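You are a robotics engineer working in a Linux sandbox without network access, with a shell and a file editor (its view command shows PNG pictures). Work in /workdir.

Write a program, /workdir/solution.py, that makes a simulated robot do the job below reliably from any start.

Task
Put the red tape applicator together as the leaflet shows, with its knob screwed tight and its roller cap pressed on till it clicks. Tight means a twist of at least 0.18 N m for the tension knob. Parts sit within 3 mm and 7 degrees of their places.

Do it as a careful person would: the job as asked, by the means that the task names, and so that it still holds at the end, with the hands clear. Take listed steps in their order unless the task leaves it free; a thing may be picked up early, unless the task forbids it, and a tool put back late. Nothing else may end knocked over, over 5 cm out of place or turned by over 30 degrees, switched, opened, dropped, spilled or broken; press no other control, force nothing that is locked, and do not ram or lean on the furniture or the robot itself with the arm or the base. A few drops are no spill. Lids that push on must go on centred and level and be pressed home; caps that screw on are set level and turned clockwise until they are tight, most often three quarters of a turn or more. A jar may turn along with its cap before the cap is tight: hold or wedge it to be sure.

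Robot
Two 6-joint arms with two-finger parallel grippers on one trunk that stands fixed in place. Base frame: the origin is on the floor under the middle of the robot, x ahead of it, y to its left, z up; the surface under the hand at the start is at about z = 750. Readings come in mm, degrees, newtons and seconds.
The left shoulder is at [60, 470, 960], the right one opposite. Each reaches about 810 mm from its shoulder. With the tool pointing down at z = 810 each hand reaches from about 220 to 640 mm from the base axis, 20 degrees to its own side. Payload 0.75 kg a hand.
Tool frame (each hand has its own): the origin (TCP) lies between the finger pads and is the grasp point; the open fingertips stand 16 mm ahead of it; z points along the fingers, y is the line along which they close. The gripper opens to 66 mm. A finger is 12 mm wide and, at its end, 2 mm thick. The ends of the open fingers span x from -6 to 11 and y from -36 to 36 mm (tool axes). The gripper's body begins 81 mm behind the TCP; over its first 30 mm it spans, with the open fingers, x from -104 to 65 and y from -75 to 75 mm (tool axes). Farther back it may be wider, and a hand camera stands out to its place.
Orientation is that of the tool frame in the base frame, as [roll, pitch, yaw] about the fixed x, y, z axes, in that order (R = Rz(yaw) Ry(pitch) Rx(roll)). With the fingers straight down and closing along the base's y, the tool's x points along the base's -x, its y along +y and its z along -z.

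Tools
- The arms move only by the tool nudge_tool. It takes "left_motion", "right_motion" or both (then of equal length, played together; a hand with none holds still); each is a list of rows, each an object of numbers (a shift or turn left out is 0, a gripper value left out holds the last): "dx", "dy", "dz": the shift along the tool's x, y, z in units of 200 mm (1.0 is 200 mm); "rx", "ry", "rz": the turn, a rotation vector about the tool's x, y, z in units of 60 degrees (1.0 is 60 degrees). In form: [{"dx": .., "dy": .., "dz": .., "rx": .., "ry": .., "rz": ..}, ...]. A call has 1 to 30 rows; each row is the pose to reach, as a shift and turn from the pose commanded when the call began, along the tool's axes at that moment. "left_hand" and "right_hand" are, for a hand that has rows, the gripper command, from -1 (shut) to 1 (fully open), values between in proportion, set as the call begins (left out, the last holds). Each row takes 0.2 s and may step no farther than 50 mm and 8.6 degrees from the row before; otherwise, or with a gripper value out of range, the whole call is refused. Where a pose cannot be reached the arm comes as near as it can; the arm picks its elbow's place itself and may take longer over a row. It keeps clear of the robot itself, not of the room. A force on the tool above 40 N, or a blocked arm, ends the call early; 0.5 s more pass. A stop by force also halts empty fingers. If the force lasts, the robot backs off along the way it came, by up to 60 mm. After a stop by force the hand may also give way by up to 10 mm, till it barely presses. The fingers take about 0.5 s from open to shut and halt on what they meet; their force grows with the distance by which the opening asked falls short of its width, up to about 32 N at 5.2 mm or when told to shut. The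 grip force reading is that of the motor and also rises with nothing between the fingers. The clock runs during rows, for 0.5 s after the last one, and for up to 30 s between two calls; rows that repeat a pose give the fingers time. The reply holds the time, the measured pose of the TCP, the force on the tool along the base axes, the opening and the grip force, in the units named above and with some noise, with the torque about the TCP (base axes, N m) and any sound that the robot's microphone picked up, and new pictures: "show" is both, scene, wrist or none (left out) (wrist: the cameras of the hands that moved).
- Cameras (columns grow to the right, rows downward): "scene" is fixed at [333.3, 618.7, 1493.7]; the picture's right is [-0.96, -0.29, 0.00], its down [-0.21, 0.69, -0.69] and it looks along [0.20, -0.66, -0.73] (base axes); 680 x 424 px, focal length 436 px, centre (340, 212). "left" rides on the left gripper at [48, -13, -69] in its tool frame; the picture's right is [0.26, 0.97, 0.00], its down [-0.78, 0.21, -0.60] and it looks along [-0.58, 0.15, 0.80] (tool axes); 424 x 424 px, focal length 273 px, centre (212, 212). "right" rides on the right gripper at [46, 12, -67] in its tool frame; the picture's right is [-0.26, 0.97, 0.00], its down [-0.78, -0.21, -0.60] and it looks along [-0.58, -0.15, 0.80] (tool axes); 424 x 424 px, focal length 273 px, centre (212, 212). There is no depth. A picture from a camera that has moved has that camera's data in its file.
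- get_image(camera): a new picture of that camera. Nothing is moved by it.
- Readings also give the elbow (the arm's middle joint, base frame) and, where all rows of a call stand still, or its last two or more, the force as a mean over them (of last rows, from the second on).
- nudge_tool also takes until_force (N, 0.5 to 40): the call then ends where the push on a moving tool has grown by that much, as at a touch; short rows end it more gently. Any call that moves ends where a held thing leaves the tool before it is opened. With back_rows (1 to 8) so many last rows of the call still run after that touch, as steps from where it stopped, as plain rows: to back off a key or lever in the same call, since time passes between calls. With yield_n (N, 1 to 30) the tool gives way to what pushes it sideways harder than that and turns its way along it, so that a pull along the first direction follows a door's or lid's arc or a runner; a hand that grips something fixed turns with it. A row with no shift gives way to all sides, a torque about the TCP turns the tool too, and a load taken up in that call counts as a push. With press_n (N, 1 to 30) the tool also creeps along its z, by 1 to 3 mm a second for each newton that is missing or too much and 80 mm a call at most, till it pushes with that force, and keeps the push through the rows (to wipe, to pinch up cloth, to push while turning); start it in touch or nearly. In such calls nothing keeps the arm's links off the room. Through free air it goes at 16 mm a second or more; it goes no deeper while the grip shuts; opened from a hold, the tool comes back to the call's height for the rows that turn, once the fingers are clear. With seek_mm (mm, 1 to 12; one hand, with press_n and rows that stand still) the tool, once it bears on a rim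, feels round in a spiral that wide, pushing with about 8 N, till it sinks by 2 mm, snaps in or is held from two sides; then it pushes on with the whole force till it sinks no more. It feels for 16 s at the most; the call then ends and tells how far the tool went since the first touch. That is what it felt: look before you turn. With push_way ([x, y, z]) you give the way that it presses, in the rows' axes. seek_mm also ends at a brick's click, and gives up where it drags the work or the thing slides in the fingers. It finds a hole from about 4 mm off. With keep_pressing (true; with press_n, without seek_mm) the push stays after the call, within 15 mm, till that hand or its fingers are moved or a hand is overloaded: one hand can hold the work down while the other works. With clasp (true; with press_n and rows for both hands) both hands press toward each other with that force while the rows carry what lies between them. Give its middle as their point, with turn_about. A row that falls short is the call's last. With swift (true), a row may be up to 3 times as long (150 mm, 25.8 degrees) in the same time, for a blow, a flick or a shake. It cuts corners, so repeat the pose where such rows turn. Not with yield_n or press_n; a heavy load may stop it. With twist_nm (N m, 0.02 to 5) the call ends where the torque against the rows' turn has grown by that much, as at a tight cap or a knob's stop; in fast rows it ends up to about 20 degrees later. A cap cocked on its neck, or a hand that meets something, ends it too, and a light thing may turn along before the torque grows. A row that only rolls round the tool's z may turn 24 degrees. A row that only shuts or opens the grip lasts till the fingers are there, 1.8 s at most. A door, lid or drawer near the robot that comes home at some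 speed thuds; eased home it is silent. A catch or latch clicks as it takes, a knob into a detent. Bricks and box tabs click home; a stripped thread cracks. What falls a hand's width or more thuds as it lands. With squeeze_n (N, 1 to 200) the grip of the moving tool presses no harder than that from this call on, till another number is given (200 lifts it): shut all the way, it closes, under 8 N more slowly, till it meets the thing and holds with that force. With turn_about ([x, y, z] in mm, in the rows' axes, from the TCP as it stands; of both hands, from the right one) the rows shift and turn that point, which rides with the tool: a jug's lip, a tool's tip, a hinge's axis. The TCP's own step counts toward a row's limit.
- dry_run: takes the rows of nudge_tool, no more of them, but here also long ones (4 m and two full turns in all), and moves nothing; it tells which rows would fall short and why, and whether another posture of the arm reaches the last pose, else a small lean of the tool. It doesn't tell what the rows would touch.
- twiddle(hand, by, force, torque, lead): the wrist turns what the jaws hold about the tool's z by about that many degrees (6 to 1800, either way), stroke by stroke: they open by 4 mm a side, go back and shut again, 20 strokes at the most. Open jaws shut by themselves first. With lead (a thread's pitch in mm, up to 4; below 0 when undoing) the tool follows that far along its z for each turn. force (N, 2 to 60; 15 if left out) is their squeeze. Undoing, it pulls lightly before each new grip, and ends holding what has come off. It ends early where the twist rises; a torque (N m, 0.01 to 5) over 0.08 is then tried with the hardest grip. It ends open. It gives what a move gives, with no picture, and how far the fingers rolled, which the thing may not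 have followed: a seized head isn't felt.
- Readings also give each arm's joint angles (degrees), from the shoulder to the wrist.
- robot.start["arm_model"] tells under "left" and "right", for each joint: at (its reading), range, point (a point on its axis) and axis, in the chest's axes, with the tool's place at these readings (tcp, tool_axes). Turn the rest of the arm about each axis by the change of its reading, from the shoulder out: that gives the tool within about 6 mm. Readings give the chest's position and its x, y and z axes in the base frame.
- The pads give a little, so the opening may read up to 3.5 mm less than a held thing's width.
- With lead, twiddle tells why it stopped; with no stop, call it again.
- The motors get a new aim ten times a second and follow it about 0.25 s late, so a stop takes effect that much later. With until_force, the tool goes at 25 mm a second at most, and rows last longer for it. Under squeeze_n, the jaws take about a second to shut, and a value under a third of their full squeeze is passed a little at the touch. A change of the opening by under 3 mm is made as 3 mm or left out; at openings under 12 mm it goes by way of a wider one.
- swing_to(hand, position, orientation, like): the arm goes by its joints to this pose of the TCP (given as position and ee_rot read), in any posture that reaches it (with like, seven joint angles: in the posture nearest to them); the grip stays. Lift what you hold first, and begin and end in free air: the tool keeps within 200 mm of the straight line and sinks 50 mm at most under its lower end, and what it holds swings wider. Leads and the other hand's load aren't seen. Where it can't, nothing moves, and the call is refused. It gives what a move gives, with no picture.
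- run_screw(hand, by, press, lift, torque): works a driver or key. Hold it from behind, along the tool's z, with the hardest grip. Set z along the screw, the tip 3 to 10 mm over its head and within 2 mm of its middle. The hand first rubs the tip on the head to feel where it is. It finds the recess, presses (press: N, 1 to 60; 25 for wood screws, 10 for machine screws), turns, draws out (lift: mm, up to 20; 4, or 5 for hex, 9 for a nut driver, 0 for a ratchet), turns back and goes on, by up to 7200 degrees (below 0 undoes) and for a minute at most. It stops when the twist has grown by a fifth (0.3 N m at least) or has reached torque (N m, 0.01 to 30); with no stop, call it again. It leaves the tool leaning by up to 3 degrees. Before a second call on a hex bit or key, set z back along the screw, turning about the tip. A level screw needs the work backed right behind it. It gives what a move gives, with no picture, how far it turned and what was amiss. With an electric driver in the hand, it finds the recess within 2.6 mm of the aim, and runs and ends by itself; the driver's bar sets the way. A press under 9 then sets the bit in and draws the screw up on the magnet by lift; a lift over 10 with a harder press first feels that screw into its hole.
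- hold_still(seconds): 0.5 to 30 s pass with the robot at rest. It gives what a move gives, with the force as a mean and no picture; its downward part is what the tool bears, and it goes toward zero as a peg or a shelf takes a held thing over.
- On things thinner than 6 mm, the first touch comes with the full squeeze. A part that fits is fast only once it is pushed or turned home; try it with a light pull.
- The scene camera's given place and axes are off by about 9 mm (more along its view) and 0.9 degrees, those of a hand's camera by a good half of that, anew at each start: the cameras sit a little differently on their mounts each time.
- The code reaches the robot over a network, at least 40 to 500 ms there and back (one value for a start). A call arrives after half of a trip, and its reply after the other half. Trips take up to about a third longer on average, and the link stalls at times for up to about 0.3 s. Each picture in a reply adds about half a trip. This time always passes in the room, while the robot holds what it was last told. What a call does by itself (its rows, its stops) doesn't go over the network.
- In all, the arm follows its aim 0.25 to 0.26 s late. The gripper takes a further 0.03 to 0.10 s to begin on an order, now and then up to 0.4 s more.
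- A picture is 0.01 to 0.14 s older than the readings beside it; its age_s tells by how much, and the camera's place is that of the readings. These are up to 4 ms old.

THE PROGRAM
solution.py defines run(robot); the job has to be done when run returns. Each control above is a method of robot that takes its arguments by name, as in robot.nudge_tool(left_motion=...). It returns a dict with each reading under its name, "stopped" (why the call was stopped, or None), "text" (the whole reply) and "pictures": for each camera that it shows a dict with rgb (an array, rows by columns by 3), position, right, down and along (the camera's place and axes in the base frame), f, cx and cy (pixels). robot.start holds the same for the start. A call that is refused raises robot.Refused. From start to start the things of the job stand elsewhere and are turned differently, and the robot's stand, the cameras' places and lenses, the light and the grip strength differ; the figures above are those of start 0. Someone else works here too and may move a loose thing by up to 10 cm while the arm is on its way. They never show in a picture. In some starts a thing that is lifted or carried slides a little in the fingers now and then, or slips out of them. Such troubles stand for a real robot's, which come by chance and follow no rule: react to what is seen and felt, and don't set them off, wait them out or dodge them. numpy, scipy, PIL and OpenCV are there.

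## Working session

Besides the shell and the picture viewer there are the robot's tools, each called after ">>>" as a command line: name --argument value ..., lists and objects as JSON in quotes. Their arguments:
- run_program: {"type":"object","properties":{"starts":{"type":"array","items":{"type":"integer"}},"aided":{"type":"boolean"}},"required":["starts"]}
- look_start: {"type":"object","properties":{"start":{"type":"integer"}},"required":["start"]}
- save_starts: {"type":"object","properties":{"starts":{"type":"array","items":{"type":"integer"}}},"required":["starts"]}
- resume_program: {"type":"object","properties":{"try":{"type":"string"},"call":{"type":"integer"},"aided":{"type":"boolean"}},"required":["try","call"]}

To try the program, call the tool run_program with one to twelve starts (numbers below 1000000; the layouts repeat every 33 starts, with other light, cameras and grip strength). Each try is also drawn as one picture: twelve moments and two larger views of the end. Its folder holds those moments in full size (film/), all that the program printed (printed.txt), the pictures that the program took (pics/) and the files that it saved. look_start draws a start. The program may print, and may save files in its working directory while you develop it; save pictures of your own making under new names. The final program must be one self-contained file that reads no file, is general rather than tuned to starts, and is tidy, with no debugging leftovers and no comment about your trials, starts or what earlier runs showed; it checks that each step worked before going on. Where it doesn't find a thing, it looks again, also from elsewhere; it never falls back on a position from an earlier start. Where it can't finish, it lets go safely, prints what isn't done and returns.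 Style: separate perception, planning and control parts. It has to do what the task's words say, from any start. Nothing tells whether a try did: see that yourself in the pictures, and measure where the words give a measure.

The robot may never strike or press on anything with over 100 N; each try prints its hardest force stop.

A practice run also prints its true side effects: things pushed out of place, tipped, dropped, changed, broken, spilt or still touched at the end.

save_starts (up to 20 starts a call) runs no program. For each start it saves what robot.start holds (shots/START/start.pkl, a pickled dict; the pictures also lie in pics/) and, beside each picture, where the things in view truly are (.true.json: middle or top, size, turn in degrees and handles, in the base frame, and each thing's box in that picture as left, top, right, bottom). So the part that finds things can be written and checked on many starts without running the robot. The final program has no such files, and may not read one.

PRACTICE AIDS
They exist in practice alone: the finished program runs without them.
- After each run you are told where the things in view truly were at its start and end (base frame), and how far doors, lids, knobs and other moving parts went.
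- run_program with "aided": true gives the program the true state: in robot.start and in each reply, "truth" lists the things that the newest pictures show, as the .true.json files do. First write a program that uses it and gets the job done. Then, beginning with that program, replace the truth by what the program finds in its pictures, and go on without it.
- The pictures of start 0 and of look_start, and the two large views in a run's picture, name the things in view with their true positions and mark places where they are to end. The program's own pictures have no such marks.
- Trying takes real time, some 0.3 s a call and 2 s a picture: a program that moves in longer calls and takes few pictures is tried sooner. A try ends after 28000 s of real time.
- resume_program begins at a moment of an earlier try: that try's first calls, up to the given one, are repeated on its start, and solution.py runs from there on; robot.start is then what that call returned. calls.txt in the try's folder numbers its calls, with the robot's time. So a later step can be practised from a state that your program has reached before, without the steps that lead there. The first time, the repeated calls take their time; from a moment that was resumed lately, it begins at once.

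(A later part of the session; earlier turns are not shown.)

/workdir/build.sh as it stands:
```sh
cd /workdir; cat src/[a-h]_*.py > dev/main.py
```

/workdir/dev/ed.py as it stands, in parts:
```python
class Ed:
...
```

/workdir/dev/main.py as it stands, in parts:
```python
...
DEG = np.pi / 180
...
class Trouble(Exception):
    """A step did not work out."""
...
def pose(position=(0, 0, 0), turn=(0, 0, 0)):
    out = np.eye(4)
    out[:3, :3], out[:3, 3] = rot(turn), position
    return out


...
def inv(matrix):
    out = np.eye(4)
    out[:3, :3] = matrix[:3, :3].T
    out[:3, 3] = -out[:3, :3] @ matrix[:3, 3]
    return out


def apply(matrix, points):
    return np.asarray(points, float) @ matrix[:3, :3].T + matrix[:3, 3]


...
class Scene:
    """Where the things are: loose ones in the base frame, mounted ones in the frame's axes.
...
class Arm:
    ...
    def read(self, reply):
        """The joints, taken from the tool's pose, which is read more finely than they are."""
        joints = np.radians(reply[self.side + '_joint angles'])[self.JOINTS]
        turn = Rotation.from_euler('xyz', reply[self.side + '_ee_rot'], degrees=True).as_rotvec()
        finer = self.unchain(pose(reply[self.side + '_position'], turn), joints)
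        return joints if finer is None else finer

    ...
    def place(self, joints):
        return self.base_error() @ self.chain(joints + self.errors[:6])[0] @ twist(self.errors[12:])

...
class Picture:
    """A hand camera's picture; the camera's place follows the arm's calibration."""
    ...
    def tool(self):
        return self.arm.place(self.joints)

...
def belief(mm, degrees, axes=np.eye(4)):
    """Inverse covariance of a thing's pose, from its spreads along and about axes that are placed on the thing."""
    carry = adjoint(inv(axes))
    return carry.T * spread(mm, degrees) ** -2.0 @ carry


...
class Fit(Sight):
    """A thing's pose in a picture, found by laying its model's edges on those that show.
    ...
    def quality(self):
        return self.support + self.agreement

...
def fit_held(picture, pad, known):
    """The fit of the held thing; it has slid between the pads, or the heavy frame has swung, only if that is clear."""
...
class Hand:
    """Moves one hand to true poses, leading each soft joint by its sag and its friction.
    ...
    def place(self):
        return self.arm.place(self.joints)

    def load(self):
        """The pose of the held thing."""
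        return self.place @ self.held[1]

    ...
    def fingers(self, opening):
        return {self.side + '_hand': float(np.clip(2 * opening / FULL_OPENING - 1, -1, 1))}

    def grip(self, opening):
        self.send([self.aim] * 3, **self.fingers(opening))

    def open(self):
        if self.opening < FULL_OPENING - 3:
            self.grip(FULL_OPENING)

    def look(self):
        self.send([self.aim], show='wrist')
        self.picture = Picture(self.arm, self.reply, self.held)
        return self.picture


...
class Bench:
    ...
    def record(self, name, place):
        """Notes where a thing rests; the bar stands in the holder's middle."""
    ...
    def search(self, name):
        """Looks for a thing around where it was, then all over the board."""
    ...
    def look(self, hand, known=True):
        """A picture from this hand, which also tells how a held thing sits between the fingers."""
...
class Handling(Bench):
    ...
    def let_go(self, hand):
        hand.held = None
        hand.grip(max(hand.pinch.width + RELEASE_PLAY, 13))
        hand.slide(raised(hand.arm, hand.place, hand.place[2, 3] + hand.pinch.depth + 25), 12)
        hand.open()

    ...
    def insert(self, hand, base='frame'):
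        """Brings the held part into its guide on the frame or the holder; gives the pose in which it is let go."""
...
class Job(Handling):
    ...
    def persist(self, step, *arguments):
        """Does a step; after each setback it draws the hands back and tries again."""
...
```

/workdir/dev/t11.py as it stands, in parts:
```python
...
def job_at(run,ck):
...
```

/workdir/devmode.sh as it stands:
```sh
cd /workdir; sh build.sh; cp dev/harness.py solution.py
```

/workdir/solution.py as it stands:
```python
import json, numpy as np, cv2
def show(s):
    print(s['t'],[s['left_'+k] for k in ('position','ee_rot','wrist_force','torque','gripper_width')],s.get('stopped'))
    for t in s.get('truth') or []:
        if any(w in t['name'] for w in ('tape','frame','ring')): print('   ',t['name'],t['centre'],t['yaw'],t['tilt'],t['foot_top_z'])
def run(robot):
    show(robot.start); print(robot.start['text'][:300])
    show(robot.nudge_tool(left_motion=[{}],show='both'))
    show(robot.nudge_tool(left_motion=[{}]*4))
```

>>> resume_program --try "058_start118" --call 206 --aided true

```text
start 118: the program ran to its end; ended at 572 s after 2 calls; force stops 0; side effects: hd roll is still touched; picture: runs/061_start118/film.png
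truly, at the start (base frame, mm): applicator frame middle [446.0, 124.0, 799.0], turned -90.0 degrees; brake ring middle [561.0, 170.0, 762.0], turned -154.0 degrees; tape hub middle [439.0, 301.0, 784.0], turned 44.0 degrees; parcel tape middle [401.0, 472.0, 782.0], turned 39.0 degrees; pressure collar middle [365.0, 119.0, 762.0], turned -55.0 degrees; press roller middle [309.0, -192.0, 785.0], turned -168.0 degrees; tear bar middle [463.0, -105.0, 792.0], turned -90.0 degrees; palm grip middle [325.0, -99.0, 779.0], turned -63.0 degrees; tension knob middle [270.0, 309.0, 766.0], turned 142.0 degrees; roller cap middle [443.0, 13.0, 765.0], turned 18.0 degrees; slotted holder middle [465.0, -105.0, 768.0], turned -90.0 degrees; applicator board middle [405.0, 130.0, 754.0], turned -90.0 degrees; applicator leaflet middle [753.0, 300.0, 883.0], turned -106.0 degrees; marker pen middle [555.0, 625.0, 759.0], turned 7.0 degrees
truly, at the end (base frame, mm): applicator frame middle [321.0, -35.0, 800.0], turned -92.0 degrees; tape hub middle [311.0, -9.0, 796.0], turned 0.0 degrees; parcel tape middle [310.0, -10.0, 796.0], turned 0.0 degrees; pressure collar middle [365.0, 119.0, 762.0], turned -55.0 degrees; press roller middle [309.0, -192.0, 785.0], turned -168.0 degrees; tear bar middle [464.0, -105.0, 792.0], turned -90.0 degrees; palm grip middle [384.0, -183.0, 779.0], turned -136.0 degrees; tension knob middle [270.0, 309.0, 766.0], turned 142.0 degrees; slotted holder middle [465.0, -105.0, 768.0], turned -90.0 degrees; applicator board middle [405.0, 130.0, 754.0], turned -90.0 degrees
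568.4 [[271.6, -50.7, 831.8], [-178.0, 4.5, 130.4], [1.4, -4.3, 18.0], [0.64, 0.2, 0.22], 12.0] None
    applicator frame [321.0, -35.0, 800.0] -92.0 0 [758.0, 841.0]
    tape hub [311.0, -9.0, 796.0] 0.0 2 [767.0, 824.0]
    parcel tape [310.0, -10.0, 796.0] 0.0 2 [770.0, 823.0]
t: 568.4
left_position: [271.6, -50.7, 831.8]
left_ee_rot: [-178.0, 4.5, 130.4]
left_wrist_force: [1.4, -4.3, 18.0]
left_torque: [0.64, 0.2, 0.22]
left_gripper_width: 12.0
left_grasp_force: 30.2
left_joint angles: [67.7, 46.8, 0.0, 60.9, 0.6, 67.5, 17.7]
left_elbow: [158.0, 230.2, 1121.9]
right_posi
569.6 [[271.7, -50.8, 831.8], [-177.9, 4.5, 130.4], [1.5, -1.7, 19.0], [0.56, 0.2, 0.16], 12.0] None
    applicator frame [321.0, -35.0, 800.0] -92.0 0 [758.0, 841.0]
    tape hub [311.0, -9.0, 796.0] 0.0 2 [767.0, 824.0]
    parcel tape [310.0, -10.0, 796.0] 0.0 2 [770.0, 823.0]
571.7 [[271.9, -51.1, 831.8], [-177.9, 4.6, 130.4], [1.3, -1.4, 19.3], [0.52, 0.14, 0.16], 12.0] None
    applicator frame [321.0, -35.0, 800.0] -92.0 0 [758.0, 841.0]
    tape hub [311.0, -9.0, 796.0] 0.0 2 [767.0, 824.0]
    parcel tape [310.0, -10.0, 796.0] 0.0 2 [770.0, 823.0]
```

```bash
cd /workdir && ls runs/059_start118/pics | grep png | sed -n 50,57p | tr '\n' ' '; python3 - <<'E'
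import cv2,numpy as np,json,glob
fs=['058_start118/pics/225_left','058_start118/pics/229_left','058_start118/pics/243_left','060_start118/pics/248_left']
g=sorted(glob.glob('runs/059_start118/pics/*_left.png'))
g=[x[5:-4] for x in g if 205<=int(x.split('/')[-1][:3])<=232]
print(g)
fs+= [g[-5],g[-4],g[-1]]
ims=[cv2.imread(f'runs/{f}.png') for f in fs]
for im,f in zip(ims,fs): cv2.putText(im,f[:3]+f[-9:],(5,20),0,0.7,(0,255,255),2); print(f,json.load(open(f'runs/{f}.json'))['position'])
s=cv2.imread('runs/060_start118/pics/248_scene.png'); ims.append(cv2.resize(s[130:300,230:400],(424,424),interpolation=cv2.INTER_CUBIC))
cv2.imwrite('v/a.jpg',cv2.resize(np.vstack([np.hstack(ims[i:i+4]) for i in (0,4)]),None,fx=.9,fy=.9))
E
```

```text
201_left.png 203_left.png 209_left.png 213_left.png 216_left.png 222_left.png 230_left.png 239_left.png ['059_start118/pics/209_left', '059_start118/pics/213_left', '059_start118/pics/216_left', '059_start118/pics/222_left', '059_start118/pics/230_left']
058_start118/pics/225_left [341.7, 423.8, 897.9]
058_start118/pics/229_left [341.5, 422.8, 891.6]
058_start118/pics/243_left [229.9, -13.9, 914.0]
060_start118/pics/248_left [229.8, -16.3, 898.3]
059_start118/pics/209_left [342.5, 423.5, 898.1]
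059_start118/pics/213_left [342.0, 422.8, 892.1]
059_start118/pics/230_left [227.7, -14.3, 913.5]
```

View /workdir/v/a.jpg

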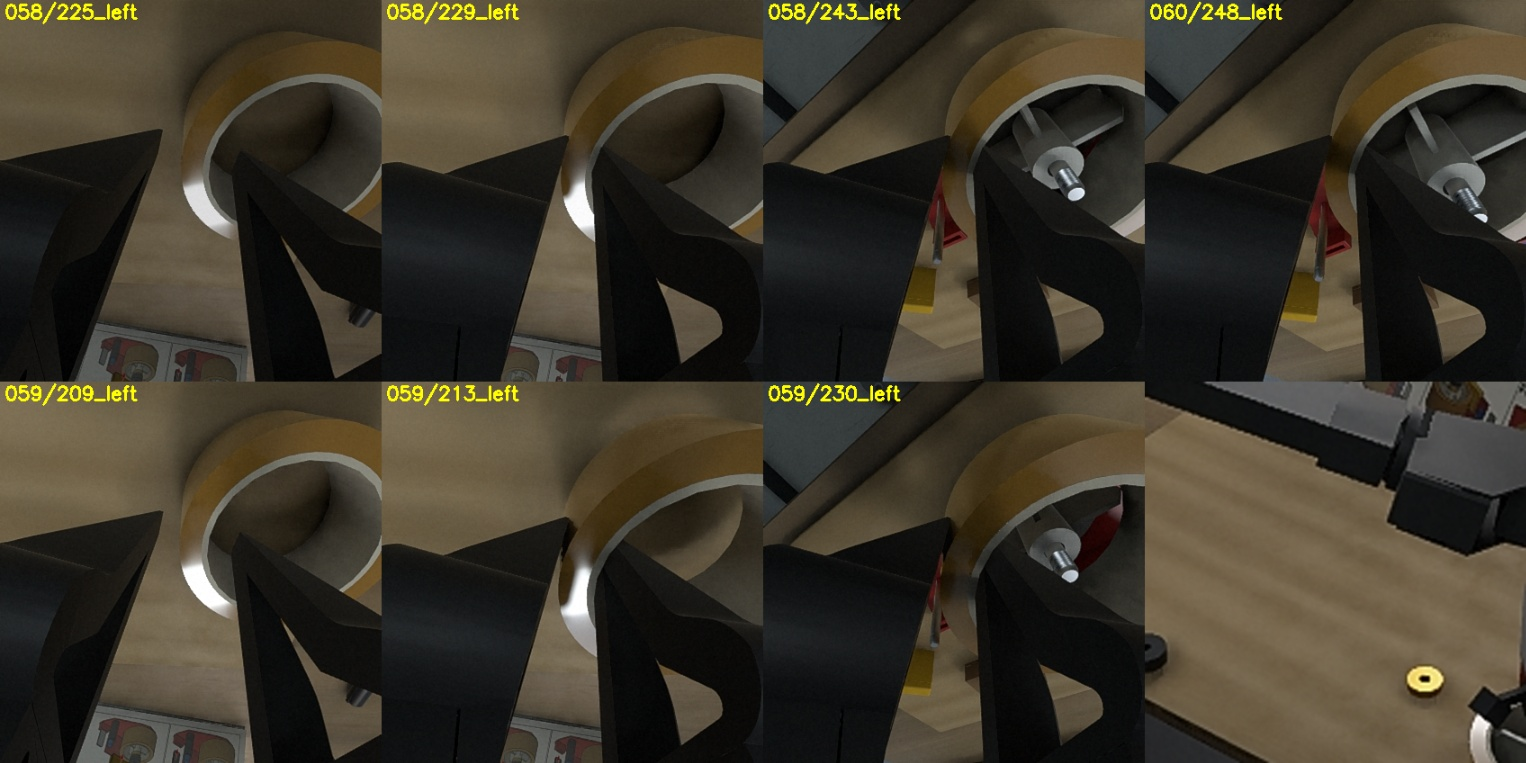

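```bash
cd /workdir && cat dev/t11.py | head -40; sed -n 150,195p src/e_planning.py; sed -n '/^class Fit/,/^def best_fit/p' src/d_perception.py
```

```text
from load import *
import main
def job_at(run,ck):
    class U(pickle.Unpickler):
        def persistent_load(s,i): return None
        def find_class(s,m,n):
            if n=='Refused': return Exception
            return super().find_class(m,n)
    job=U(open(f'/workdir/runs/{run}/ck_{ck}.pkl','rb')).load()[0]
    for k,v in vars(Scene()).items(): vars(job.scene).setdefault(k,v)
    return job
def pics(run,job,lo,hi):
    L=pickle.load(open(f'/workdir/runs/{run}/log.pkl','rb')); out=[]
    for i,(n,k,r) in enumerate(L):
        for s in SIDES:
            if lo<=i<=hi and s in r.get('pictures',{}):
                p=Picture(job.hands[s].arm,r); p.i=i; p.known=r['known']; out.append(p)
    return out
if __name__=='__main__':
    job=job_at('018_start3',336); sc=job.scene; sc.loose['frame']=flat(381.6,-4.6,-90*DEG)
    for p in pics('018_start3',job,325,400):
        t=time.time(); f=find_frame(p,sc); g=locate(p,sc,'frame',(381.6,-4.6))
        print(p.i,[x and (x.place[:3,3].round(1),round(yaw_of(x.place)/DEG),x.count,round(x.support,2),round(x.agreement,2)) for x in (f,g)],round(time.time()-t,1))
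    t=time.time(); v=clearest_views(p.foreseen(opening=66,held=None),sc,flat(400,0,0,830)@pointing((0,0,0),0.7,0.3),[('frame',(*PIN,PIN_TOP))]); print(len(v),v[0],time.time()-t)
    x, y, z = apply(FALLEN[name].rest, point)
    return [Pinch(max(z + 3, 11), 10, width, (x, y), heading, tilts=tilts)
            for heading, tilts in ((180, (28, 35, 41, 45, 49)), (0, (-28, -35, -40)))]


PINCHES = {
    'frame': [pinch for heading in range(0, 360, 20) for pinch in (
        Pinch(SPINDLE_TOP, 18, 8, SPINDLE, heading),
        Pinch(SPINDLE_TOP, 9, 8, SPINDLE, heading, by='hub', price=4),
        Pinch(PLATE_TOP + 85, 11, 30, SPINDLE, heading, by='knob'))],
    'ring': [Pinch(8, 7.2, 32)],
    'hub': [Pinch(53, 14, 22, heading=45)],
    'tape': [Pinch(48, 22, 12.7, (0, y)) for y in (-44.2, 44.2)],
    'collar': [Pinch(8, 7.2, 26)],
    'knob': [Pinch(16, 11, 30, heading=15)],
    'roller': [Pinch(54, 24, 22)],
    'cap': [Pinch(14, 11.5, 15)],
    'bar': [Pinch(60, 18, 3, heading=heading) for heading in (0, 180)],
    'grip': [Pinch(41.4, 10, 12.4)],
    'holder': [Pinch(20, 14, 49.8)],
    'bar on its side': [Pinch(9.3, 10, 19.6, (22, 0), tilts=(-35, -40)), Pinch(9.3, 10, 19.6, tilts=(0, 14, 28, 41))],
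    **{name: raising_pinches(name, point, width) for name, point, width in (
        ('ring on its side', (0, 0, 4), 32),
        ('hub on its side', (0, 0, 48), 22),
        ('tape on its side', (0, 44.2, 38), 12.7),
        ('collar on its side', (0, 0, 4), 26),
        ('knob on its side', (0, 0, 11), 30),
        ('knob on its head', (0, 0, 8), 30),
        ('roller on its side', (0, 0, 42), 22),
        ('cap on its side', (0, 0, 8), 15),
        ('cap on its rim', (0, 0, 6), 15),
        ('cap on its head', (0, 0, 6), 15),
        ('bar on its edge', (0, 0, 48), 3),
        ('grip on its side', (18, 0, 20.7), 41.4),
        ('grip on its end', (0, 0, 32), 12.4),
        ('grip on its head', (-18, 0, 12), 12.4))},
}
# By how much the fingers open to let a thing go, and how far over its seat the palm grip is let go.
RELEASE_PLAY, GRIP_DROP = 10.0, 10.5
BRACE_SPOT = (70, 23, PLATE_TOP + 3)
# Heights over the spindle's top, and how far the hand that turns the knob reaches out at each.
KNOB_HAND_SWEEP = (-10, 55, 70, 80), (38, 72, 75, 110)


def alike(name, place):
    """The poses in which the thing fills the same space."""
class Fit(Sight):
    """A thing's pose in a picture, found by laying its model's edges on those that show.

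    place: the pose; information: its inverse covariance in the thing's axes, from the picture alone;
    count: its edge points in view; agreement: the share of them that lie on an edge of the picture;
    support: that share of its outline.
    """

    def __init__(self, picture, scene, name, guess, prior, coarse=(8, 6, 4, 3), by_colour=True):
        super().__init__(picture, scene, name, guess)
        self.guess, self.count, self.support, self.agreement, self.information = guess, 0, 0.0, 0.0, np.zeros((6, 6))
        self.colour, self.likeness = picture.smooth(), likeness(picture, name) if by_colour and name != 'bar' else None
        for reach in tuple(coarse) + (2.5, 2, 1.5, 1.5, 1.2):
            points, pixels, normals, polarity = self.visible_edges()
            if len(points) < 8:
                return
            offset, found = self.measure(pixels, normals, polarity, reach)
            rate = self.rates(points, normals)
            weight = found / (1 + ((2 if reach > 2.5 else 4) * offset / reach) ** 2) / (0.4 * reach) ** 2
            self.information = rate.T * weight @ rate
            pull = rate.T @ (weight * offset) + prior @ untwist(inv(self.place) @ guess)
            self.place = self.place @ twist(np.linalg.solve(self.information + prior, pull))
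        close = found & (np.abs(offset) < 0.7)
        self.count, self.agreement = len(close), close.mean()
        self.support = (close[polarity != 0].sum() + self.agreement) / (np.count_nonzero(polarity) + 1)

    def quality(self):
        return self.support + self.agreement

    def holds(self, count, share):
        return self.count >= count and min(self.support, self.agreement) >= share

    def measure(self, pixels, normals, polarity, reach):
        if reach > 2.5 and self.likeness is not None:
            offset, step = find_edges(self.likeness, pixels, normals, reach, polarity)
            return offset, step > 0.1
        offset, step = find_edges(self.colour, pixels, normals, reach)
        return offset, step > 5


def best_fit(picture, scene, name, guess, prior):
```

```bash
cd /workdir/dev && cat > t70.py <<'E'
from t11 import *
import copy as cp
job=job_at('059_start118',176); hand=job.hands['left']
L=pickle.load(open('/workdir/runs/059_start118/log.pkl','rb'))
nominal=('tape',inv(hand.hold))
def pic(call,file):
    r=cp.deepcopy(L[call][2]); 
    if file: r['pictures']['left']['rgb']=cv2.imread(f'/workdir/runs/058_start118/pics/{file}_left.png')[...,::-1].copy()
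    return Picture(hand.arm,r,nominal)
for file in (None,229,232,243,250,267,281,298,308):
    p=pic(176,file); pad=hand.pinch.pad; name,held=nominal
    f=fit_held(p,pad,False)
    out=[file,'now',(inv(p.tool())@f.place-held)[:3,3].round(1),round(f.quality(),2),'|']
    axes=inv(held)@pose(pad); loose=belief((1.5,.3,1.5),(.7,2,1),axes)
    for slide in (0,4,8,12,16,20):
        fs=[Fit(p,Scene(),name,p.tool()@pose(pad+(0,0,slide),(0,sw*DEG,0))@pose(-pad)@held,loose,(5,4,3),False) for sw in (0,7,-7)]
        b=max(fs,key=Fit.quality); out.append('%.2f@%.0f'%(b.quality(),(inv(p.tool())@b.place-held)[2,3]))
    print(*out)
E
OMP_NUM_THREADS=1 python3 t70.py; cd ..; python3 - <<'E'
import re,glob
# all large in-hand changes seen so far
for f in sorted(glob.glob('runs/0[345]*/out.txt')):
    name=None
    for l in open(f):
        if ' take ' in l: name=l.split()[2]
        m=re.search(r'in hand \[(\S+) (\S+) (\S+)\] \[(\S+) (\S+) (\S+)\] (\d+) (\S+) (\S+)',l)
        if m and f>'runs/040':
            v=list(map(float,m.groups()))
            if max(map(abs,v[3:6]))>3.5 or max(map(abs,v[:3]))>6: print(f[5:-8],l.split()[0],name,v)
E
```

```text
None now [-0.2 -0.1 -0. ] 1.68 | 1.67@-0 1.66@0 0.98@5 0.63@9 0.43@15 0.42@20
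229 now [ 0.6 -0.5  3.4] 0.45 | 0.44@-0 0.44@7 0.53@9 0.76@13 1.88@19 1.94@19
232 now [ 3.8 -0.9  8.8] 0.55 | 0.32@-0 0.50@6 0.55@9 0.71@14 1.85@19 1.82@19
243 now [ 3.  -1.1  9. ] 0.62 | 0.47@0 0.53@8 0.62@9 0.86@14 1.95@19 1.95@19
250 now [ 1.4 -0.1 11.5] 0.62 | 0.36@1 0.43@5 0.62@12 0.85@15 1.86@17 1.87@17
267 now [ 4.5 -1.2  5.6] 0.55 | 0.42@1 0.55@6 0.54@8 0.78@14 1.80@18 1.75@18
281 now [ 1.  -0.9 11.8] 0.72 | 0.33@-1 0.44@5 0.72@12 0.82@13 1.77@17 1.78@17
298 now [ 3.8 -0.6  9.9] 0.65 | 0.49@1 0.47@6 0.65@10 0.96@15 1.97@18 1.96@18
308 now [ 3.6 -1.   9.4] 0.6 | 0.39@-0 0.45@8 0.60@9 0.92@14 1.96@18 1.95@18
042_start29 597 grip [0.2, 7.3, 0.2, 4.2, -0.1, -2.6, 256.0, 0.97, 0.86]
046_start66 125 frame [0.7, -7.4, 3.8, -10.4, 0.4, 2.6, 350.0, 0.95, 0.92]
046_start66 513 bar [0.2, -0.5, -0.0, -0.6, -0.2, -5.7, 70.0, 0.75, 0.81]
046_start67 64 frame [1.1, -2.8, 2.5, -4.2, 0.0, 2.0, 244.0, 1.0, 0.96]
046_start67 422 cap [0.1, -68.4, -0.0, -5.2, 0.3, -4.8, 36.0, 0.88, 0.75]
046_start68 80 frame [-0.5, 3.2, -2.8, 2.9, -0.4, 3.7, 262.0, 0.94, 0.9]
046_start68 256 collar [0.1, 9.0, 0.1, 1.1, -0.1, -0.3, 120.0, 0.87, 0.92]
046_start72 480 bar [0.1, -0.3, 0.1, -0.7, -0.1, -3.6, 85.0, 0.9, 0.93]
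046_start74 223 hub [-0.2, 6.0, 2.7, 4.4, 0.8, -1.5, 439.0, 0.93, 0.82]
046_start75 76 frame [0.1, 4.3, 2.6, 5.7, -1.2, 1.9, 362.0, 0.79, 0.83]
046_start75 80 frame [0.2, 3.4, 1.1, 4.5, -0.6, 1.1, 372.0, 0.75, 0.8]
046_start75 119 ring [0.0, 0.6, -0.2, -0.5, 0.1, 4.4, 117.0, 1.0, 0.93]
046_start77 487 grip [1.7, 0.5, -0.2, 0.6, -0.6, 4.4, 179.0, 0.77, 0.77]
049_start80 78 frame [1.6, 4.1, 2.0, 6.0, -1.5, 1.9, 276.0, 0.99, 0.93]
049_start80 143 hub [-0.4, -0.2, 0.2, 0.1, 0.3, 8.3, 381.0, 0.98, 0.71]
049_start82 272 knob [0.2, 2.2, -0.2, 0.2, -0.1, 3.7, 132.0, 0.55, 0.52]
049_start82 476 bar [-0.6, 4.8, 0.1, 4.6, 0.7, -1.6, 82.0, 0.82, 0.82]
049_start82 483 bar [0.5, -4.0, -0.2, -3.6, -0.5, -0.0, 70.0, 0.76, 0.76]
049_start84 235 collar [-0.2, 0.7, 0.2, 0.2, 0.1, 3.7, 102.0, 0.96, 0.85]
049_start88 83 frame [-0.1, 10.9, -3.4, 12.8, 1.1, 3.1, 307.0, 0.95, 0.93]
049_start88 87 frame [-2.0, 9.5, -8.4, 10.2, 3.3, 1.4, 283.0, 0.96, 0.94]
050_start90 62 frame [0.2, 3.7, 0.8, 5.1, 0.0, -0.1, 390.0, 0.82, 0.86]
050_start90 199 collar [-0.4, 6.6, 0.8, 0.6, -0.0, -0.7, 96.0, 0.94, 0.92]
050_start96 137 hub [0.3, 5.3, -2.1, 4.1, -0.3, -0.5, 442.0, 0.98, 0.83]
057_start100 64 frame [1.4, -6.5, 4.0, -9.2, 0.3, 3.7, 356.0, 0.98, 0.93]
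057_start108 159 hub [0.2, 6.1, -2.4, 4.8, -0.3, -0.7, 366.0, 0.96, 0.9]
057_start108 186 tape [0.3, 0.3, -0.1, -0.2, -0.1, 5.2, 358.0, 0.81, 0.82]
057_start110 182 tape [2.6, -6.6, 0.9, -2.3, -2.0, -4.6, 331.0, 0.8, 0.8]
057_start99 126 frame [0.8, -5.9, 3.8, -8.5, 0.4, 2.2, 250.0, 0.95, 0.94]
```

```bash
cd /workdir && python3 - <<'E'
import re,glob,pickle,numpy as np,os
n=0
for f in sorted(glob.glob('runs/0*/out.txt')):
    ls=open(f).read().splitlines()
    if not ls or not ls[0].split()[0].isdigit() or int(ls[0].split()[0])>45: continue
    n+=1; g=None
    for i,l in enumerate(ls):
        if 'gripped' in l: g=int(l.split()[0])
        if 'SETBACK' in l and 'between the fingers' in l and g:
            c=int(l.split()[0]); p=f[:-7]+'log.pkl'; s=''
            if os.path.exists(p):
                L=pickle.load(open(p,'rb'))
                side='left' if 'left_motion' in L[c][1] else 'right'
                a,b,d=(np.array(L[k][2][side+'_position']) for k in (g,c-1,c))
                s='dt %.1f..%.1f'%(L[c-1][2]['t']-L[g][2]['t'],L[c][2]['t']-L[g][2]['t'])+' from %s to %s'%((b-a).round(),(d-a).round())+' '+str(L[c][2]['stopped'])[:40]
            nxt=[x for x in ls[i:i+12] if 'T[' in x]
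            print(f[5:-8],l.split()[3],c-g,s,re.findall(r't\d+\]',nxt[0])[:1] if nxt else '')
print(n)
E
```

```text
019_start5 hub 3 dt 3.1..5.8 from [-0.  0. 23.] to [-2.  2. 82.] stopped in row 6 (left hand): the held t ['t0]']
019_start5 knob 152 dt 287.3..289.2 from [  39. -189.   63.] to [  38. -188.   58.] None ['t0]']
019_start5 knob 197 dt 392.6..394.1 from [  46. -193.   61.] to [  46. -192.   58.] None ['t16]']
026_start11 ring 0 dt -1.4..0.0 from [0. 1. 0.] to [0. 0. 0.] None ['t0]']
026_start11 ring 0 dt -1.4..0.0 from [-0. -0.  0.] to [0. 0. 0.] None ['t0]']
026_start11 ring 0 dt -1.4..0.0 from [-0.  0.  0.] to [0. 0. 0.] None ['t0]']
026_start11 ring 0 dt -1.4..0.0 from [ 0. -0. -0.] to [0. 0. 0.] None ['t0]']
026_start11 ring 0 dt -1.4..0.0 from [1. 0. 2.] to [0. 0. 0.] None 
026_start14 ring 0 dt -1.4..0.0 from [5. 4. 0.] to [0. 0. 0.] None ['t0]']
026_start14 ring 0 dt -1.4..0.0 from [0. 0. 0.] to [0. 0. 0.] None ['t0]']
026_start14 ring 0 dt -1.4..0.0 from [ 0. -1. -1.] to [0. 0. 0.] None ['t0]']
026_start14 ring 0 dt -1.3..0.0 from [3. 2. 0.] to [0. 0. 0.] None ['t0]']
026_start14 knob 155 dt 482.1..487.7 from [208.  97. 204.] to [150.  99.  52.] None 
027_start16 hub 4 dt 4.2..9.3 from [-1. -0. 38.] to [-215. -200.  118.] stopped in row 21 (left hand): the held  ['t115]']
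032_start25 knob 178 dt 464.2..470.9 from [ -34. -126.   70.] to [ -24. -119.   68.] stopped in row 17 (left hand): the held  ['t0]']
032_start28 hub 3 dt 3.1..6.7 from [-0.  0. 23.] to [-71. -76.  57.] stopped in row 9 (left hand): the held t ['t0]']
032_start31 grip 7 dt 15.1..17.0 from [ 77. 125. 100.] to [ 76. 121.  83.] stopped in row 3 (right hand): the held  ['t0]']
046_start68 hub 3 dt 2.7..5.0 from [ 0.  1. 25.] to [ 1.  2. 70.] stopped in row 5 (left hand): the held t ['t0]']
046_start76 collar 3 dt 2.9..5.0 from [ 0.  0. 24.] to [-0. -0. 38.] stopped in row 3 (left hand): the held t ['t0]']
049_start80 tape 3 dt 2.6..6.6 from [-2. -0. 24.] to [ 43. -92.  45.] stopped in row 13 (left hand): the held  ['t0]']
049_start87 collar 1 dt 0.0..2.4 from [0. 0. 0.] to [ 1. -0. 26.] stopped in row 6 (left hand): the held t ['t0]']
90
```

```bash
cd /workdir && cp -r src dev/src_058 && cat > /tmp/e1.py <<'E'
import sys; sys.path.insert(0,'/workdir/dev')
from ed import Ed
with Ed('d') as r:
    r("def fit_held(picture, pad, known):","def fit_held(picture, pinch, known):")
    r("""    name, held = picture.held
    axes, firm,""","""    (name, held), pad = picture.held, pinch.pad
    axes, firm,""")
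    r("""    searches = [(1.55, 0, product((0, 4, 8, -4), (0, 7, -7)))]
""","""    searches = [(1.55, 0, product((0, 4, 8, -4), (0, 7, -7))),
                (1.2, 1.4, product(np.arange(-8, pinch.depth, 4), (0, 7, -7, 14, -14)))]
""")
with Ed('g') as r:
    r("fit_held(picture, hand.pinch.pad, known)","fit_held(picture, hand.pinch, known)")
    r('''        """Grips a thing after a last glance, lifts it and sees how it hangs in the fingers."""''',
      '''        """Grips a thing after a last glance and lifts it; one that is seen to have slid far is stood down again."""''')
    r("""        self.look(hand, known=False)
""","""        self.look(hand, known=False)
        if apply(hand.held[1] @ inv(held), move.pinch.pad)[2] - move.pinch.pad[2] > 0.6 * move.pinch.depth:
            hand.slide(move.start @ inv(hand.held[1]), 4)
            self.record(name, move.start)
            self.let_go(hand)
            raise Trouble(f'the {name} has slid in the fingers')
""")
    r("""            if (hand.load() - goal)[2, 3] > height + 7:""","""            if (hand.load() - goal)[2, 3] > height + (7 if name in ('bar', 'grip') else 10):""")
E
python3 /tmp/e1.py && sh build.sh && grep -n "fit_held" dev/*.py | grep -v "main.py\|final_" | cut -c1-60; sed -n '/^def fit_held/,/^def /p' src/d_perception.py; sed -n '/^def find_anyhow/,/^def /p;/^def find_thing/,/^def /p' src/d_perception.py; sed -n '/^def frame_stops/,/^def /p;/^def work_place/,/^def /p' src/e_planning.py
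```

```text
dev/e2.py:8:    r.block("def fit_held(","def tape_offset(",'
dev/t34.py:4:    f=fit_held(p,h.pinch.pad); F=inv(p.tool())@
dev/t36.py:15:            p.held=held; f=fit_held(p,h.pinch.
dev/t37.py:19:            p.held=held; f=fit_held(p,h.pinch.
dev/t60.py:7:    g=fit_held(p,h.pinch.pad,True)
dev/t70.py:12:    f=fit_held(p,pad,False)
def fit_held(picture, pinch, known):
    """The fit of the held thing; it has slid between the pads, or the heavy frame has swung, only if that is clear."""
    (name, held), pad = picture.held, pinch.pad
    axes, firm, big = inv(held) @ pose(pad), 0.3 if name == 'bar' else 1, name == 'frame'
    loose = belief((1.5, 0.3 * firm, 1.5), (1.5, 3, 6) if big else (0.7 * firm, 2, firm), axes)

    def fit(slide, swing):
        guess = picture.tool() @ pose(pad + (0, 0, slide), (0, swing * DEG, 0)) @ pose(-pad) @ held
        return Fit(picture, Scene(), name, guess, loose, (16, 12, 10, 8, 6, 4, 3) if big else (5, 4, 3), big)

    def pixels(found):
        return picture.project(apply(inv(found.camera) @ found.place, found.shape.corners))

    if known:
        best = Fit(picture, Scene(), name, picture.tool() @ held, belief(0.15, (0.4, 0.2, 0.4), axes), (), False)
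    else:
        best = best_fit(picture, Scene(), name, picture.tool() @ held, loose)
    searches = [(1.55, 0, product((0, 4, 8, -4), (0, 7, -7))),
                (1.2, 1.4, product(np.arange(-8, pinch.depth, 4), (0, 7, -7, 14, -14)))]
    if big:
        searches.append((1, 1.3, product((0, 7, -7), range(-90, 91, 9))))
    for good, least, options in searches:
        if best.quality() < good:
            other = max((fit(*option) for option in options), key=lambda found: found.quality() * (found.count > 20))
            gain, apart = other.quality() - best.quality(), norm(pixels(other) - pixels(best)).max()
            clear = (gain > (0.35 if known else 0.1) and apart > 3) or (gain > 0.5 and other.quality() > 1.75)
            if clear and other.quality() > least:
                best = other
    return best


def tape_offset(picture, spot, rise=0):
def find_thing(pictures, scene, name):
    """The best fit of a thing in any of these pictures, or None; at the board's border only a clear one counts."""
    allowed, fits = scene.within_board(WORK_AREA) > -25, []
    for other, place in scene.others(name, 'bar'):
        allowed &= norm(WORK_AREA - place[:2, 3]) > (30 if other in ('frame', 'grip') else SHAPES[other].radius)
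    for spot in spots(pictures, name, allowed, 3):
        middle = np.array([*spot, BOARD_Z + SHAPES[name].height / 2])
        views = [p for p in pictures if p.shows(p.project(apply(inv(p.camera()), middle)), p.covered())]
        views.sort(key=lambda picture: norm(picture.camera()[:3, 3] - middle))
        fits += [locate(picture, scene, name, spot) for picture in views[:3]]
    fits = [fit for fit in fits if fit and (fit.merit > 2.8 or scene.within_board(fit.place[:3, 3]) > 8)]
    return max(fits, key=lambda fit: fit.merit, default=None)


def find_anyhow(picture, scene, name):
def find_anyhow(picture, scene, name):
    """The fit of a thing in whichever rest explains most of this picture's edges, or None."""
    fits = [find_thing([picture], scene, rest) for rest in rests_of(name) if rest != 'bar']
    log('   anyhow', [fit and (fit.name[-4:], fit.merit, fit.count, fit.support, fit.agreement) for fit in fits])  #D
    return max(filter(None, fits), key=evidence, default=None)


class Calibration:
    """Finds both arms' errors from sightings of the frame, which lies flat on the board."""
    NOISE = np.diag(spread(0.25, 0.08) ** 2)

    def __init__(self, arms):
        self.arms, self.sightings, self.stands = list(arms), [], []

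    def add(self, fit, moved=False):
        """Takes a sighting in, as of the frame where it last stood or, if that fits far better, in a new place."""
        if not fit.holds(0, 0.7):
            return
        seen = inv(fit.camera) @ fit.place
        carry = adjoint(seen)
        scatter = carry @ np.linalg.inv(fit.information + 1e-6 * np.eye(6)) @ carry.T + self.NOISE
        sighting = (fit.picture.arm, fit.picture.joints, seen, np.linalg.cholesky(np.linalg.inv(scatter)).T)
        errors, stands, sightings, trials = [arm.errors for arm in self.arms], self.stands, self.sightings, []
        for anew in [True] if moved or not stands else [False, True]:
            self.restore(errors, stands + [level(fit.place, BOARD_Z)] if anew else stands, sightings)
            self.sightings = sightings + [(*sighting, len(self.stands) - 1)]
            trials.append((self.solve() + 25 * anew, [arm.errors for arm in self.arms], self.stands, self.sightings))
        self.restore(*min(trials, key=lambda trial: trial[0])[1:])
        self.solve()

    def restore(self, errors, stands, sightings):
        self.stands, self.sightings = stands, sightings
        for arm, error in zip(self.arms, errors):
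            arm.errors = error

    def solve(self):
        """Adjusts the arms' errors and the frame's places to all sightings, robustly; gives the cost that is left."""
        size = 36 + 3 * len(self.stands)
        prior = np.r_[Arm.ERROR_SPREAD, Arm.ERROR_SPREAD, np.full(size - 36, 1e3)] ** -2
        for leniency in (1e4, 1e3, 200, 50, 25, 25, 25):
            state = np.r_[self.arms[0].errors, self.arms[1].errors, np.zeros(size - 36)]
            normal, pull, cost = np.diag(prior), -prior * state, prior @ state ** 2
            for arm, joints, seen, whiten, stand in self.sightings:
                back, first = inv(arm.place(joints) @ arm.mount), 18 * self.arms.index(arm)
                miss = whiten @ untwist(seen @ inv(back @ self.stands[stand]))
                twists = np.c_[-arm.error_twists(joints), adjoint(self.stands[stand])[:, (0, 1, 5)]]
                rate, index = whiten @ adjoint(back) @ twists, np.r_[first:first + 18, 36 + 3 * stand + np.arange(3)]
                weight = 1 / (1 + miss @ miss / leniency)
                normal[np.ix_(index, index)] += weight * rate.T @ rate
                pull[index] += weight * rate.T @ miss
                cost -= leniency * np.log(weight)
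            step = np.linalg.solve(normal, pull)
            for arm, change in zip(self.arms, (step[:18], step[18:36])):
                arm.errors = arm.errors + change
            self.stands = [place @ flat(*change, z=0) for place, change in zip(self.stands, step[36:].reshape(-1, 3))]
        self.covariance = np.linalg.inv(normal)
        return cost
def work_place(scene, arms):
    """Where the frame is best worked on, and the things that have to make way for that."""
    options = []
    for x, y, yaw in product(range(320, 430, 10), range(-60, 70, 10), range(-120, -59, 15)):
        frame = flat(x, y, yaw * DEG)
        strain, inside = strain_at_work(arms, frame), scene.within_board(apply(frame, SHAPES['frame'].underside)).min()
        if inside > -12:
            names = in_the_way(scene, frame)
            price = max(strain, -15) / 5 + 4 * max(strain, 0) + max(0, 5 - inside) / 2 + abs(yaw + 90) / 30
            price += 3 * len(names) + 100 * intrudes(scene, 'holder', frame, rectangle(-95, 95, -65, 61))
            options.append((price, frame, [name for name in names if name not in ('holder', 'bar')]))
    return min(options, key=lambda option: option[0])[1:]


def frame_stops(scene, goal):
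def frame_stops(scene, goal):
    """Free poses for the frame on its way to a goal, and a price for each."""
    spots = np.array([flat(x, y, yaw * DEG) for x in goal[0, 3] + np.arange(-60, 121, 20)
                      for y in goal[1, 3] + np.arange(-90, 91, 30) for yaw in range(0, 360, 30)])
    spots = free_spots(scene, 'frame', spots)
    prices = [norm(spot[:2, 3] - goal[:2, 3]) / 15 + abs(wrap(yaw_of(spot) - yaw_of(goal))) for spot in spots]
    best = np.argsort(prices)[:120]
    return spots[best], np.array(prices)[best]


def side_spots(scene, name, frame, near):
```

```bash
cd /workdir && sed -i 's/f=fit_held(p,pad,False)/f=fit_held(p,hand.pinch,False)/' dev/t70.py && (cd dev; OMP_NUM_THREADS=1 python3 t70.py | cut -c1-40); cat dev/exp.py | head -50; export OMP_NUM_THREADS=1; (python3 dev/replay.py 057_start99 057_start100 057_start101 057_start102 057_start103 057_start104 > /tmp/r1.txt 2>&1 &  python3 dev/replay.py 057_start105 057_start106 057_start107 057_start108 057_start109 057_start110 > /tmp/r2.txt 2>&1; wait); grep -v "All parts" /tmp/r1.txt /tmp/r2.txt | cut -c12-150
```

```text
None now [-0.2 -0.1 -0. ] 1.68 | 1.67@-0
229 now [ 0.6  0.  18.8] 1.94 | 0.44@-0 
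232 now [ 0.5 -0.1 18.9] 1.85 | 0.32@-0 
243 now [ 0.2 -0.3 19. ] 1.95 | 0.47@0 0
250 now [ 1.2  1.2 17.4] 1.87 | 0.36@1 0
267 now [ 1.1 -0.1 18.1] 1.8 | 0.42@1 0.
281 now [ 0.9  0.4 17.2] 1.78 | 0.33@-1 
298 now [ 0.7 -0.1 17.9] 1.97 | 0.49@1 0
308 now [ 0.9 -0.3 18.1] 1.96 | 0.39@-0 
def experiment(job,main,limit):
    from main import DEG
    main.TIGHTENING_TORQUE=limit; main.ATTEMPTS=1
    h=job.hands['left']; h.pinch=main.PINCHES['knob'][0]; h.hold=h.pinch.hold(0)
    old=main.Job.tighten
    def tighten(s,hand,drag):
        ok=old(s,hand,drag); main.log('drag',drag)
        for way in (-1,1):
            for k in range(8):
                hand.follow([hand.target-way*main.np.r_[0,0,0,0,0,1.5*DEG]]*1)
                main.log('hyst',way,hand.aim[5]/DEG,hand.joints[5]/DEG,hand.torque)
        return ok
    main.Job.tighten=tighten
    job.persist(job.mount,'knob')
def probe(job,main):
    import re, itertools
    from main import np,DEG,pointing,untwist,inv,spread,apply,HAND_OUTLINE,flat
    h=job.hands['right']; back=inv(h.arm.chain(h.aim)[0])
    row=lambda P: dict(zip(('dx','dy','dz','rx','ry','rz'),map(float,untwist(back@P)/spread(200,60))))
    for (tilt,head,roll),y,z in itertools.product(((0,0,0),(35,0,0),(35,0,90),(35,30,0),(0,90,0)),(0,-100,-200,-300),(780,880)):
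        P=[pointing((x,y,z),head*DEG,tilt*DEG)@flat(0,0,roll*DEG,0) for x in (400,100)]
        try: t=h.robot.dry_run(right_motion=[row(p) for p in P])['text']
        except Exception as e: t=str(e)
        m=re.findall(r'row (\d): ([^;]*); short by ([\d.]+) mm and ([\d.]+)',t)
        if m and m[-1][0]=='2':
            Q=main.pose((float(m[-1][2]),0,0))@P[1]; pts=apply(Q,HAND_OUTLINE); k=np.hypot(*pts[:,:2].T).argmin()
            main.log(tilt,head,roll,y,z,m[-1][1][-22:],m[-1][3],'x',Q[0,3],'minx',pts[:,0].min(),'r',np.hypot(*pts[k,:2]),pts[k])
        else: main.log(tilt,head,roll,y,z,t[:150].replace('\n',' '))
def land(job,main):
    from main import np,DEG,pointing,pose,up,eased,apply,azimuth,TIP
    rng=np.random.default_rng(0)
    for side,spot,tilt in (('left',(405,50),28),('left',(300,-20),0),('right',(400,-30),0)):
        h=job.use(job.hands[side].arm); a=azimuth(h.arm,spot); P=pointing((*spot,900),a,tilt*DEG); job.go(h,P)
        tang=np.array([-np.sin(a),np.cos(a),0]); rad=np.array([np.cos(a),np.sin(a),0]); B=np.array([rad,tang,(0,0,1)])
        for name,way in (('V1',[(0,3),(0,7),(0,10),(0,9),(0,7),(0,4.5),(0,2),(0,.6),(0,0)]),
                         ('V2',[(2,3),(5,7),(6,10),(4,9),(2,7),(.7,4.5),(0,2),(0,.6),(0,0)]),
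                         ('V3',[(3,6),(7,14),(8,20),(6,18),(3,13),(1,7),(0,2),(0,0)])):
            E=[];Dr=[]
            for k in range(7):
                G=pose(rng.uniform(-1.5,1.5,3)*(1,1,0))@P; q=h.target; path=[]
                for t,z in way: q=h.reach(pose(tang*t+(0,0,z))@G,q); path.append(q)
                h.follow(path+path[-1:]); e=B@(h.place-G)[:3,3]
                h.slide(up(-5)@G,3); E.append(e); Dr.append(B@(h.place-up(-5)@G)[:3,3]-e)
            main.log(side,spot,name,'mean',np.mean(E[1:],0),'sd',np.std(E[1:],0),'drift',np.mean(Dr[1:],0),'sd',np.std(Dr[1:],0))
def drop(job,main,tilt,height,roll=0,yaw=0):
    """lets the held part fall over on a free spot, then goes on with that part only"""
    from main import np,DEG,pose,up,inv,apply,SHAPES,Relief,side_spots,flat,azimuth,pointing,BOARD_Z,Trouble
    h=next(h for h in job.hands.values() if h.held); name,held=h.held
    spots,pr=side_spots(job.scene,'tape' if h.side=='left' else 'grip',job.scene.loose['frame'],h.place[:2,3])
    for s,yaw in main.product(spots[::24],(yaw,30,-30,60,-60,90,-90)):
:  differs at 208 ['left_hand', 'left_motion'] ['left_motion'] 19 102 False
:057_start99 208 of 559 30 s
:057_start100 484 of 484 45 s
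:057_start101 504 of 504 61 s
:057_start102 517 of 517 42 s
:057_start103 489 of 489 49 s
:057_start104 486 of 486 46 s
:Setback: the collar has been moved.
:057_start105 532 of 532 47 s
:057_start106 545 of 545 48 s
:057_start107 573 of 573 46 s
:057_start108 514 of 514 45 s
:057_start109 472 of 472 44 s
:Setback: the frame is not where it was.
:057_start110 510 of 510 50 s
```

```bash
cd /workdir && cat >> dev/exp.py <<'E'
def slid(job,main,count):
    """each of the next parts slides far at its first lift"""
    from main import up,SEATS
    old=main.Hand.slide; seen=set()
    def slide(s,goal,*a,**k):
        if s.held and s.held[0] not in seen:
            seen.add(s.held[0]); held,s.held=s.held,None
            s.grip(s.pinch.width+6); old(s,up(0.72*s.pinch.depth)@s.arm.place(s.target),6); s.grip(0); s.held=held
            main.log('SLID',held[0],0.72*s.pinch.depth)
        return old(s,goal,*a,**k)
    main.Hand.slide=slide
    for name in [n for n in SEATS if n not in job.done][:int(count)]: job.persist(job.mount,name)
E
grep -n "ck run" runs/059_start118/out.txt | head -3; echo "059_start118 $(grep 'ck run' runs/059_start118/out.txt | head -1 | cut -d' ' -f1) slid 9" > resume.txt; cat resume.txt; sh devmode.sh
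```

```text
9:46 ck run
66:136 ck run
89:165 ck run
059_start118 46 slid 9
```

>>> resume_program --try "059_start118" --call 46 --aided true

```text
start 118: the program ran to its end; ended at 1652 s after 630 calls; force stops 0; side effects: none; picture: runs/062_start118/film.png
truly, at the start (base frame, mm): applicator frame middle [446.0, 124.0, 799.0], turned -90.0 degrees; brake ring middle [561.0, 170.0, 762.0], turned -154.0 degrees; tape hub middle [439.0, 301.0, 784.0], turned 44.0 degrees; parcel tape middle [401.0, 472.0, 782.0], turned 39.0 degrees; pressure collar middle [365.0, 119.0, 762.0], turned -55.0 degrees; press roller middle [309.0, -192.0, 785.0], turned -168.0 degrees; tear bar middle [463.0, -105.0, 792.0], turned -90.0 degrees; palm grip middle [325.0, -99.0, 779.0], turned -63.0 degrees; tension knob middle [270.0, 309.0, 766.0], turned 142.0 degrees; roller cap middle [443.0, 13.0, 765.0], turned 18.0 degrees; slotted holder middle [465.0, -105.0, 768.0], turned -90.0 degrees; applicator board middle [405.0, 130.0, 754.0], turned -90.0 degrees; applicator leaflet middle [753.0, 300.0, 883.0], turned -106.0 degrees; marker pen middle [555.0, 625.0, 759.0], turned 7.0 degrees
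truly, at the end (base frame, mm): applicator frame middle [328.0, -37.0, 799.0], turned -90.0 degrees; tape hub middle [316.0, -11.0, 795.0], turned 87.0 degrees; parcel tape middle [316.0, -12.0, 796.0], turned -13.0 degrees; pressure collar middle [316.0, -11.0, 826.0], turned -26.0 degrees; press roller middle [338.0, -94.0, 788.0], turned 172.0 degrees; tear bar middle [370.0, -107.0, 791.0], turned -90.0 degrees; palm grip middle [377.0, -14.0, 801.0], turned -89.0 degrees; tension knob middle [316.0, -11.0, 838.0], turned 98.0 degrees; roller cap middle [339.0, -94.0, 822.0], turned -13.0 degrees; slotted holder middle [466.0, -106.0, 768.0], turned -90.0 degrees; applicator board middle [406.0, 130.0, 754.0], turned -90.0 degrees; flat cup carton first short base flap middle [764.0, -121.0, 786.0], turned to 0.1 degrees (shut 90.0, open 0.0); flat tea carton first short base flap middle [768.0, -123.0, 774.0], turned to 0.1 degrees (shut 90.0, open 0.0); flat cup carton second long base flap middle [764.0, -156.0, 783.0], turned to 0.0 degrees (shut 90.0, open 0.0); marker pen middle [555.0, 625.0, 759.0], turned 7.0 degrees; flat sock carton second long base flap middle [765.0, -161.0, 777.0], turned to -0.0 degrees (shut 90.0, open 0.0)
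truly, parts that move: used tissue carton first short base flap turns from 90 (shut) to 0 (open) degrees: -8.8 at the start, -8.8 to -8.8 on the way, -8.8 at the end; flat cup carton first short base flap turns from 90 (shut) to 0 (open) degrees: 0.1 at the start, 0.1 to 0.1 on the way, 0.1 at the end; flat biscuit carton first short base flap turns from 90 (shut) to 0 (open) degrees: 0.1 at the start, 0.1 to 0.1 on the way, 0.1 at the end; flat cup carton second long base flap turns from 90 (shut) to 0 (open) degrees: 0 at the start, 0 to 0 on the way, 0 at the end; used tissue carton first long base flap turns from 90 (shut) to 0 (open) degrees: -9.8 at the start, -9.8 to -9.8 on the way, -9.8 at the end; flat sock carton first long base flap turns from 90 (shut) to 0 (open) degrees: 0 at the start, 0 to 0 on the way, 0 at the end; flat biscuit carton first long base flap turns from 90 (shut) to 0 (open) degrees: 0 at the start, 0 to 0 on the way, 0 at the end; flat thread carton first long base flap turns from 90 (shut) to 0 (open) degrees: 0 at the start, 0 to 0 on the way, 0 at the end
Setback: the hub has slid in the fingers.
Setback: the tape has slid in the fingers.
Setback: the collar has slid in the fingers.
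Setback: the knob has slid in the fingers.
Setback: the roller has slid in the fingers.
```

```bash
cd /workdir && grep -A1 "SLID" runs/062_start118/out.txt | grep -v "^--" | cut -c1-110; python3 dev/sum.py 062 | tail -3 | cut -c1-260
```

```text
59 SLID grip 7.20
61   in hand [0.4 -0.3 -0.2] [0.4 0.5 5.0] 153 0.91 0.81 12.00
82 SLID frame 12.96
84   in hand [0.2 3.4 1.3] [4.0 -0.8 10.8] 329 0.80 0.80 6.80
125 SLID ring 5.18
127   in hand [-0.0 -0.7 -0.3] [-1.0 -0.0 3.6] 125 0.96 0.93 29.60
155 SLID hub 10.08
157   in hand [-1.0 -0.3 0.2] [-0.5 0.9 10.0] 385 0.98 0.89 20.80
239 SLID tape 15.84
241   in hand [-0.1 -0.2 -0.6] [0.3 -0.1 15.2] 369 0.99 0.95 12.00
289 SLID collar 5.18
291   in hand [-0.2 -0.3 0.0] [-2.0 0.0 4.6] 100 0.94 0.90 24.00
341 SLID knob 7.92
343   in hand [-0.1 -0.3 -0.2] [0.7 -0.0 9.0] 138 1.00 0.88 30.80
510 SLID roller 17.28
512   in hand [0.5 -0.5 0.0] [-1.1 -0.4 17.8] 95 1.00 0.99 20.00
568 SLID cap 8.28
570   in hand [0.1 0.4 -0.0] [2.1 0.1 5.7] 43 1.00 0.98 13.60
605 SLID bar 12.96
607   in hand [-0.4 3.1 -0.1] [4.0 0.4 10.0] 79 0.86 0.76 1.60
   328 knob knoL0 feel 0 hop 0   ['347 SETBACK the knob has slid in the fingers']
   497 roller rolR0 feel 0 hop 0   ['516 SETBACK the roller has slid in the fingers']
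   ok ring:griR0,fraL0,?fra,L14 | hub:L0 f5 H5 | tape:L0 | collar:L0 | knob:L0 T0.41 | roller:R0 | cap:R14,<snap> | bar:R0 f3 H3 | grip:R0
```

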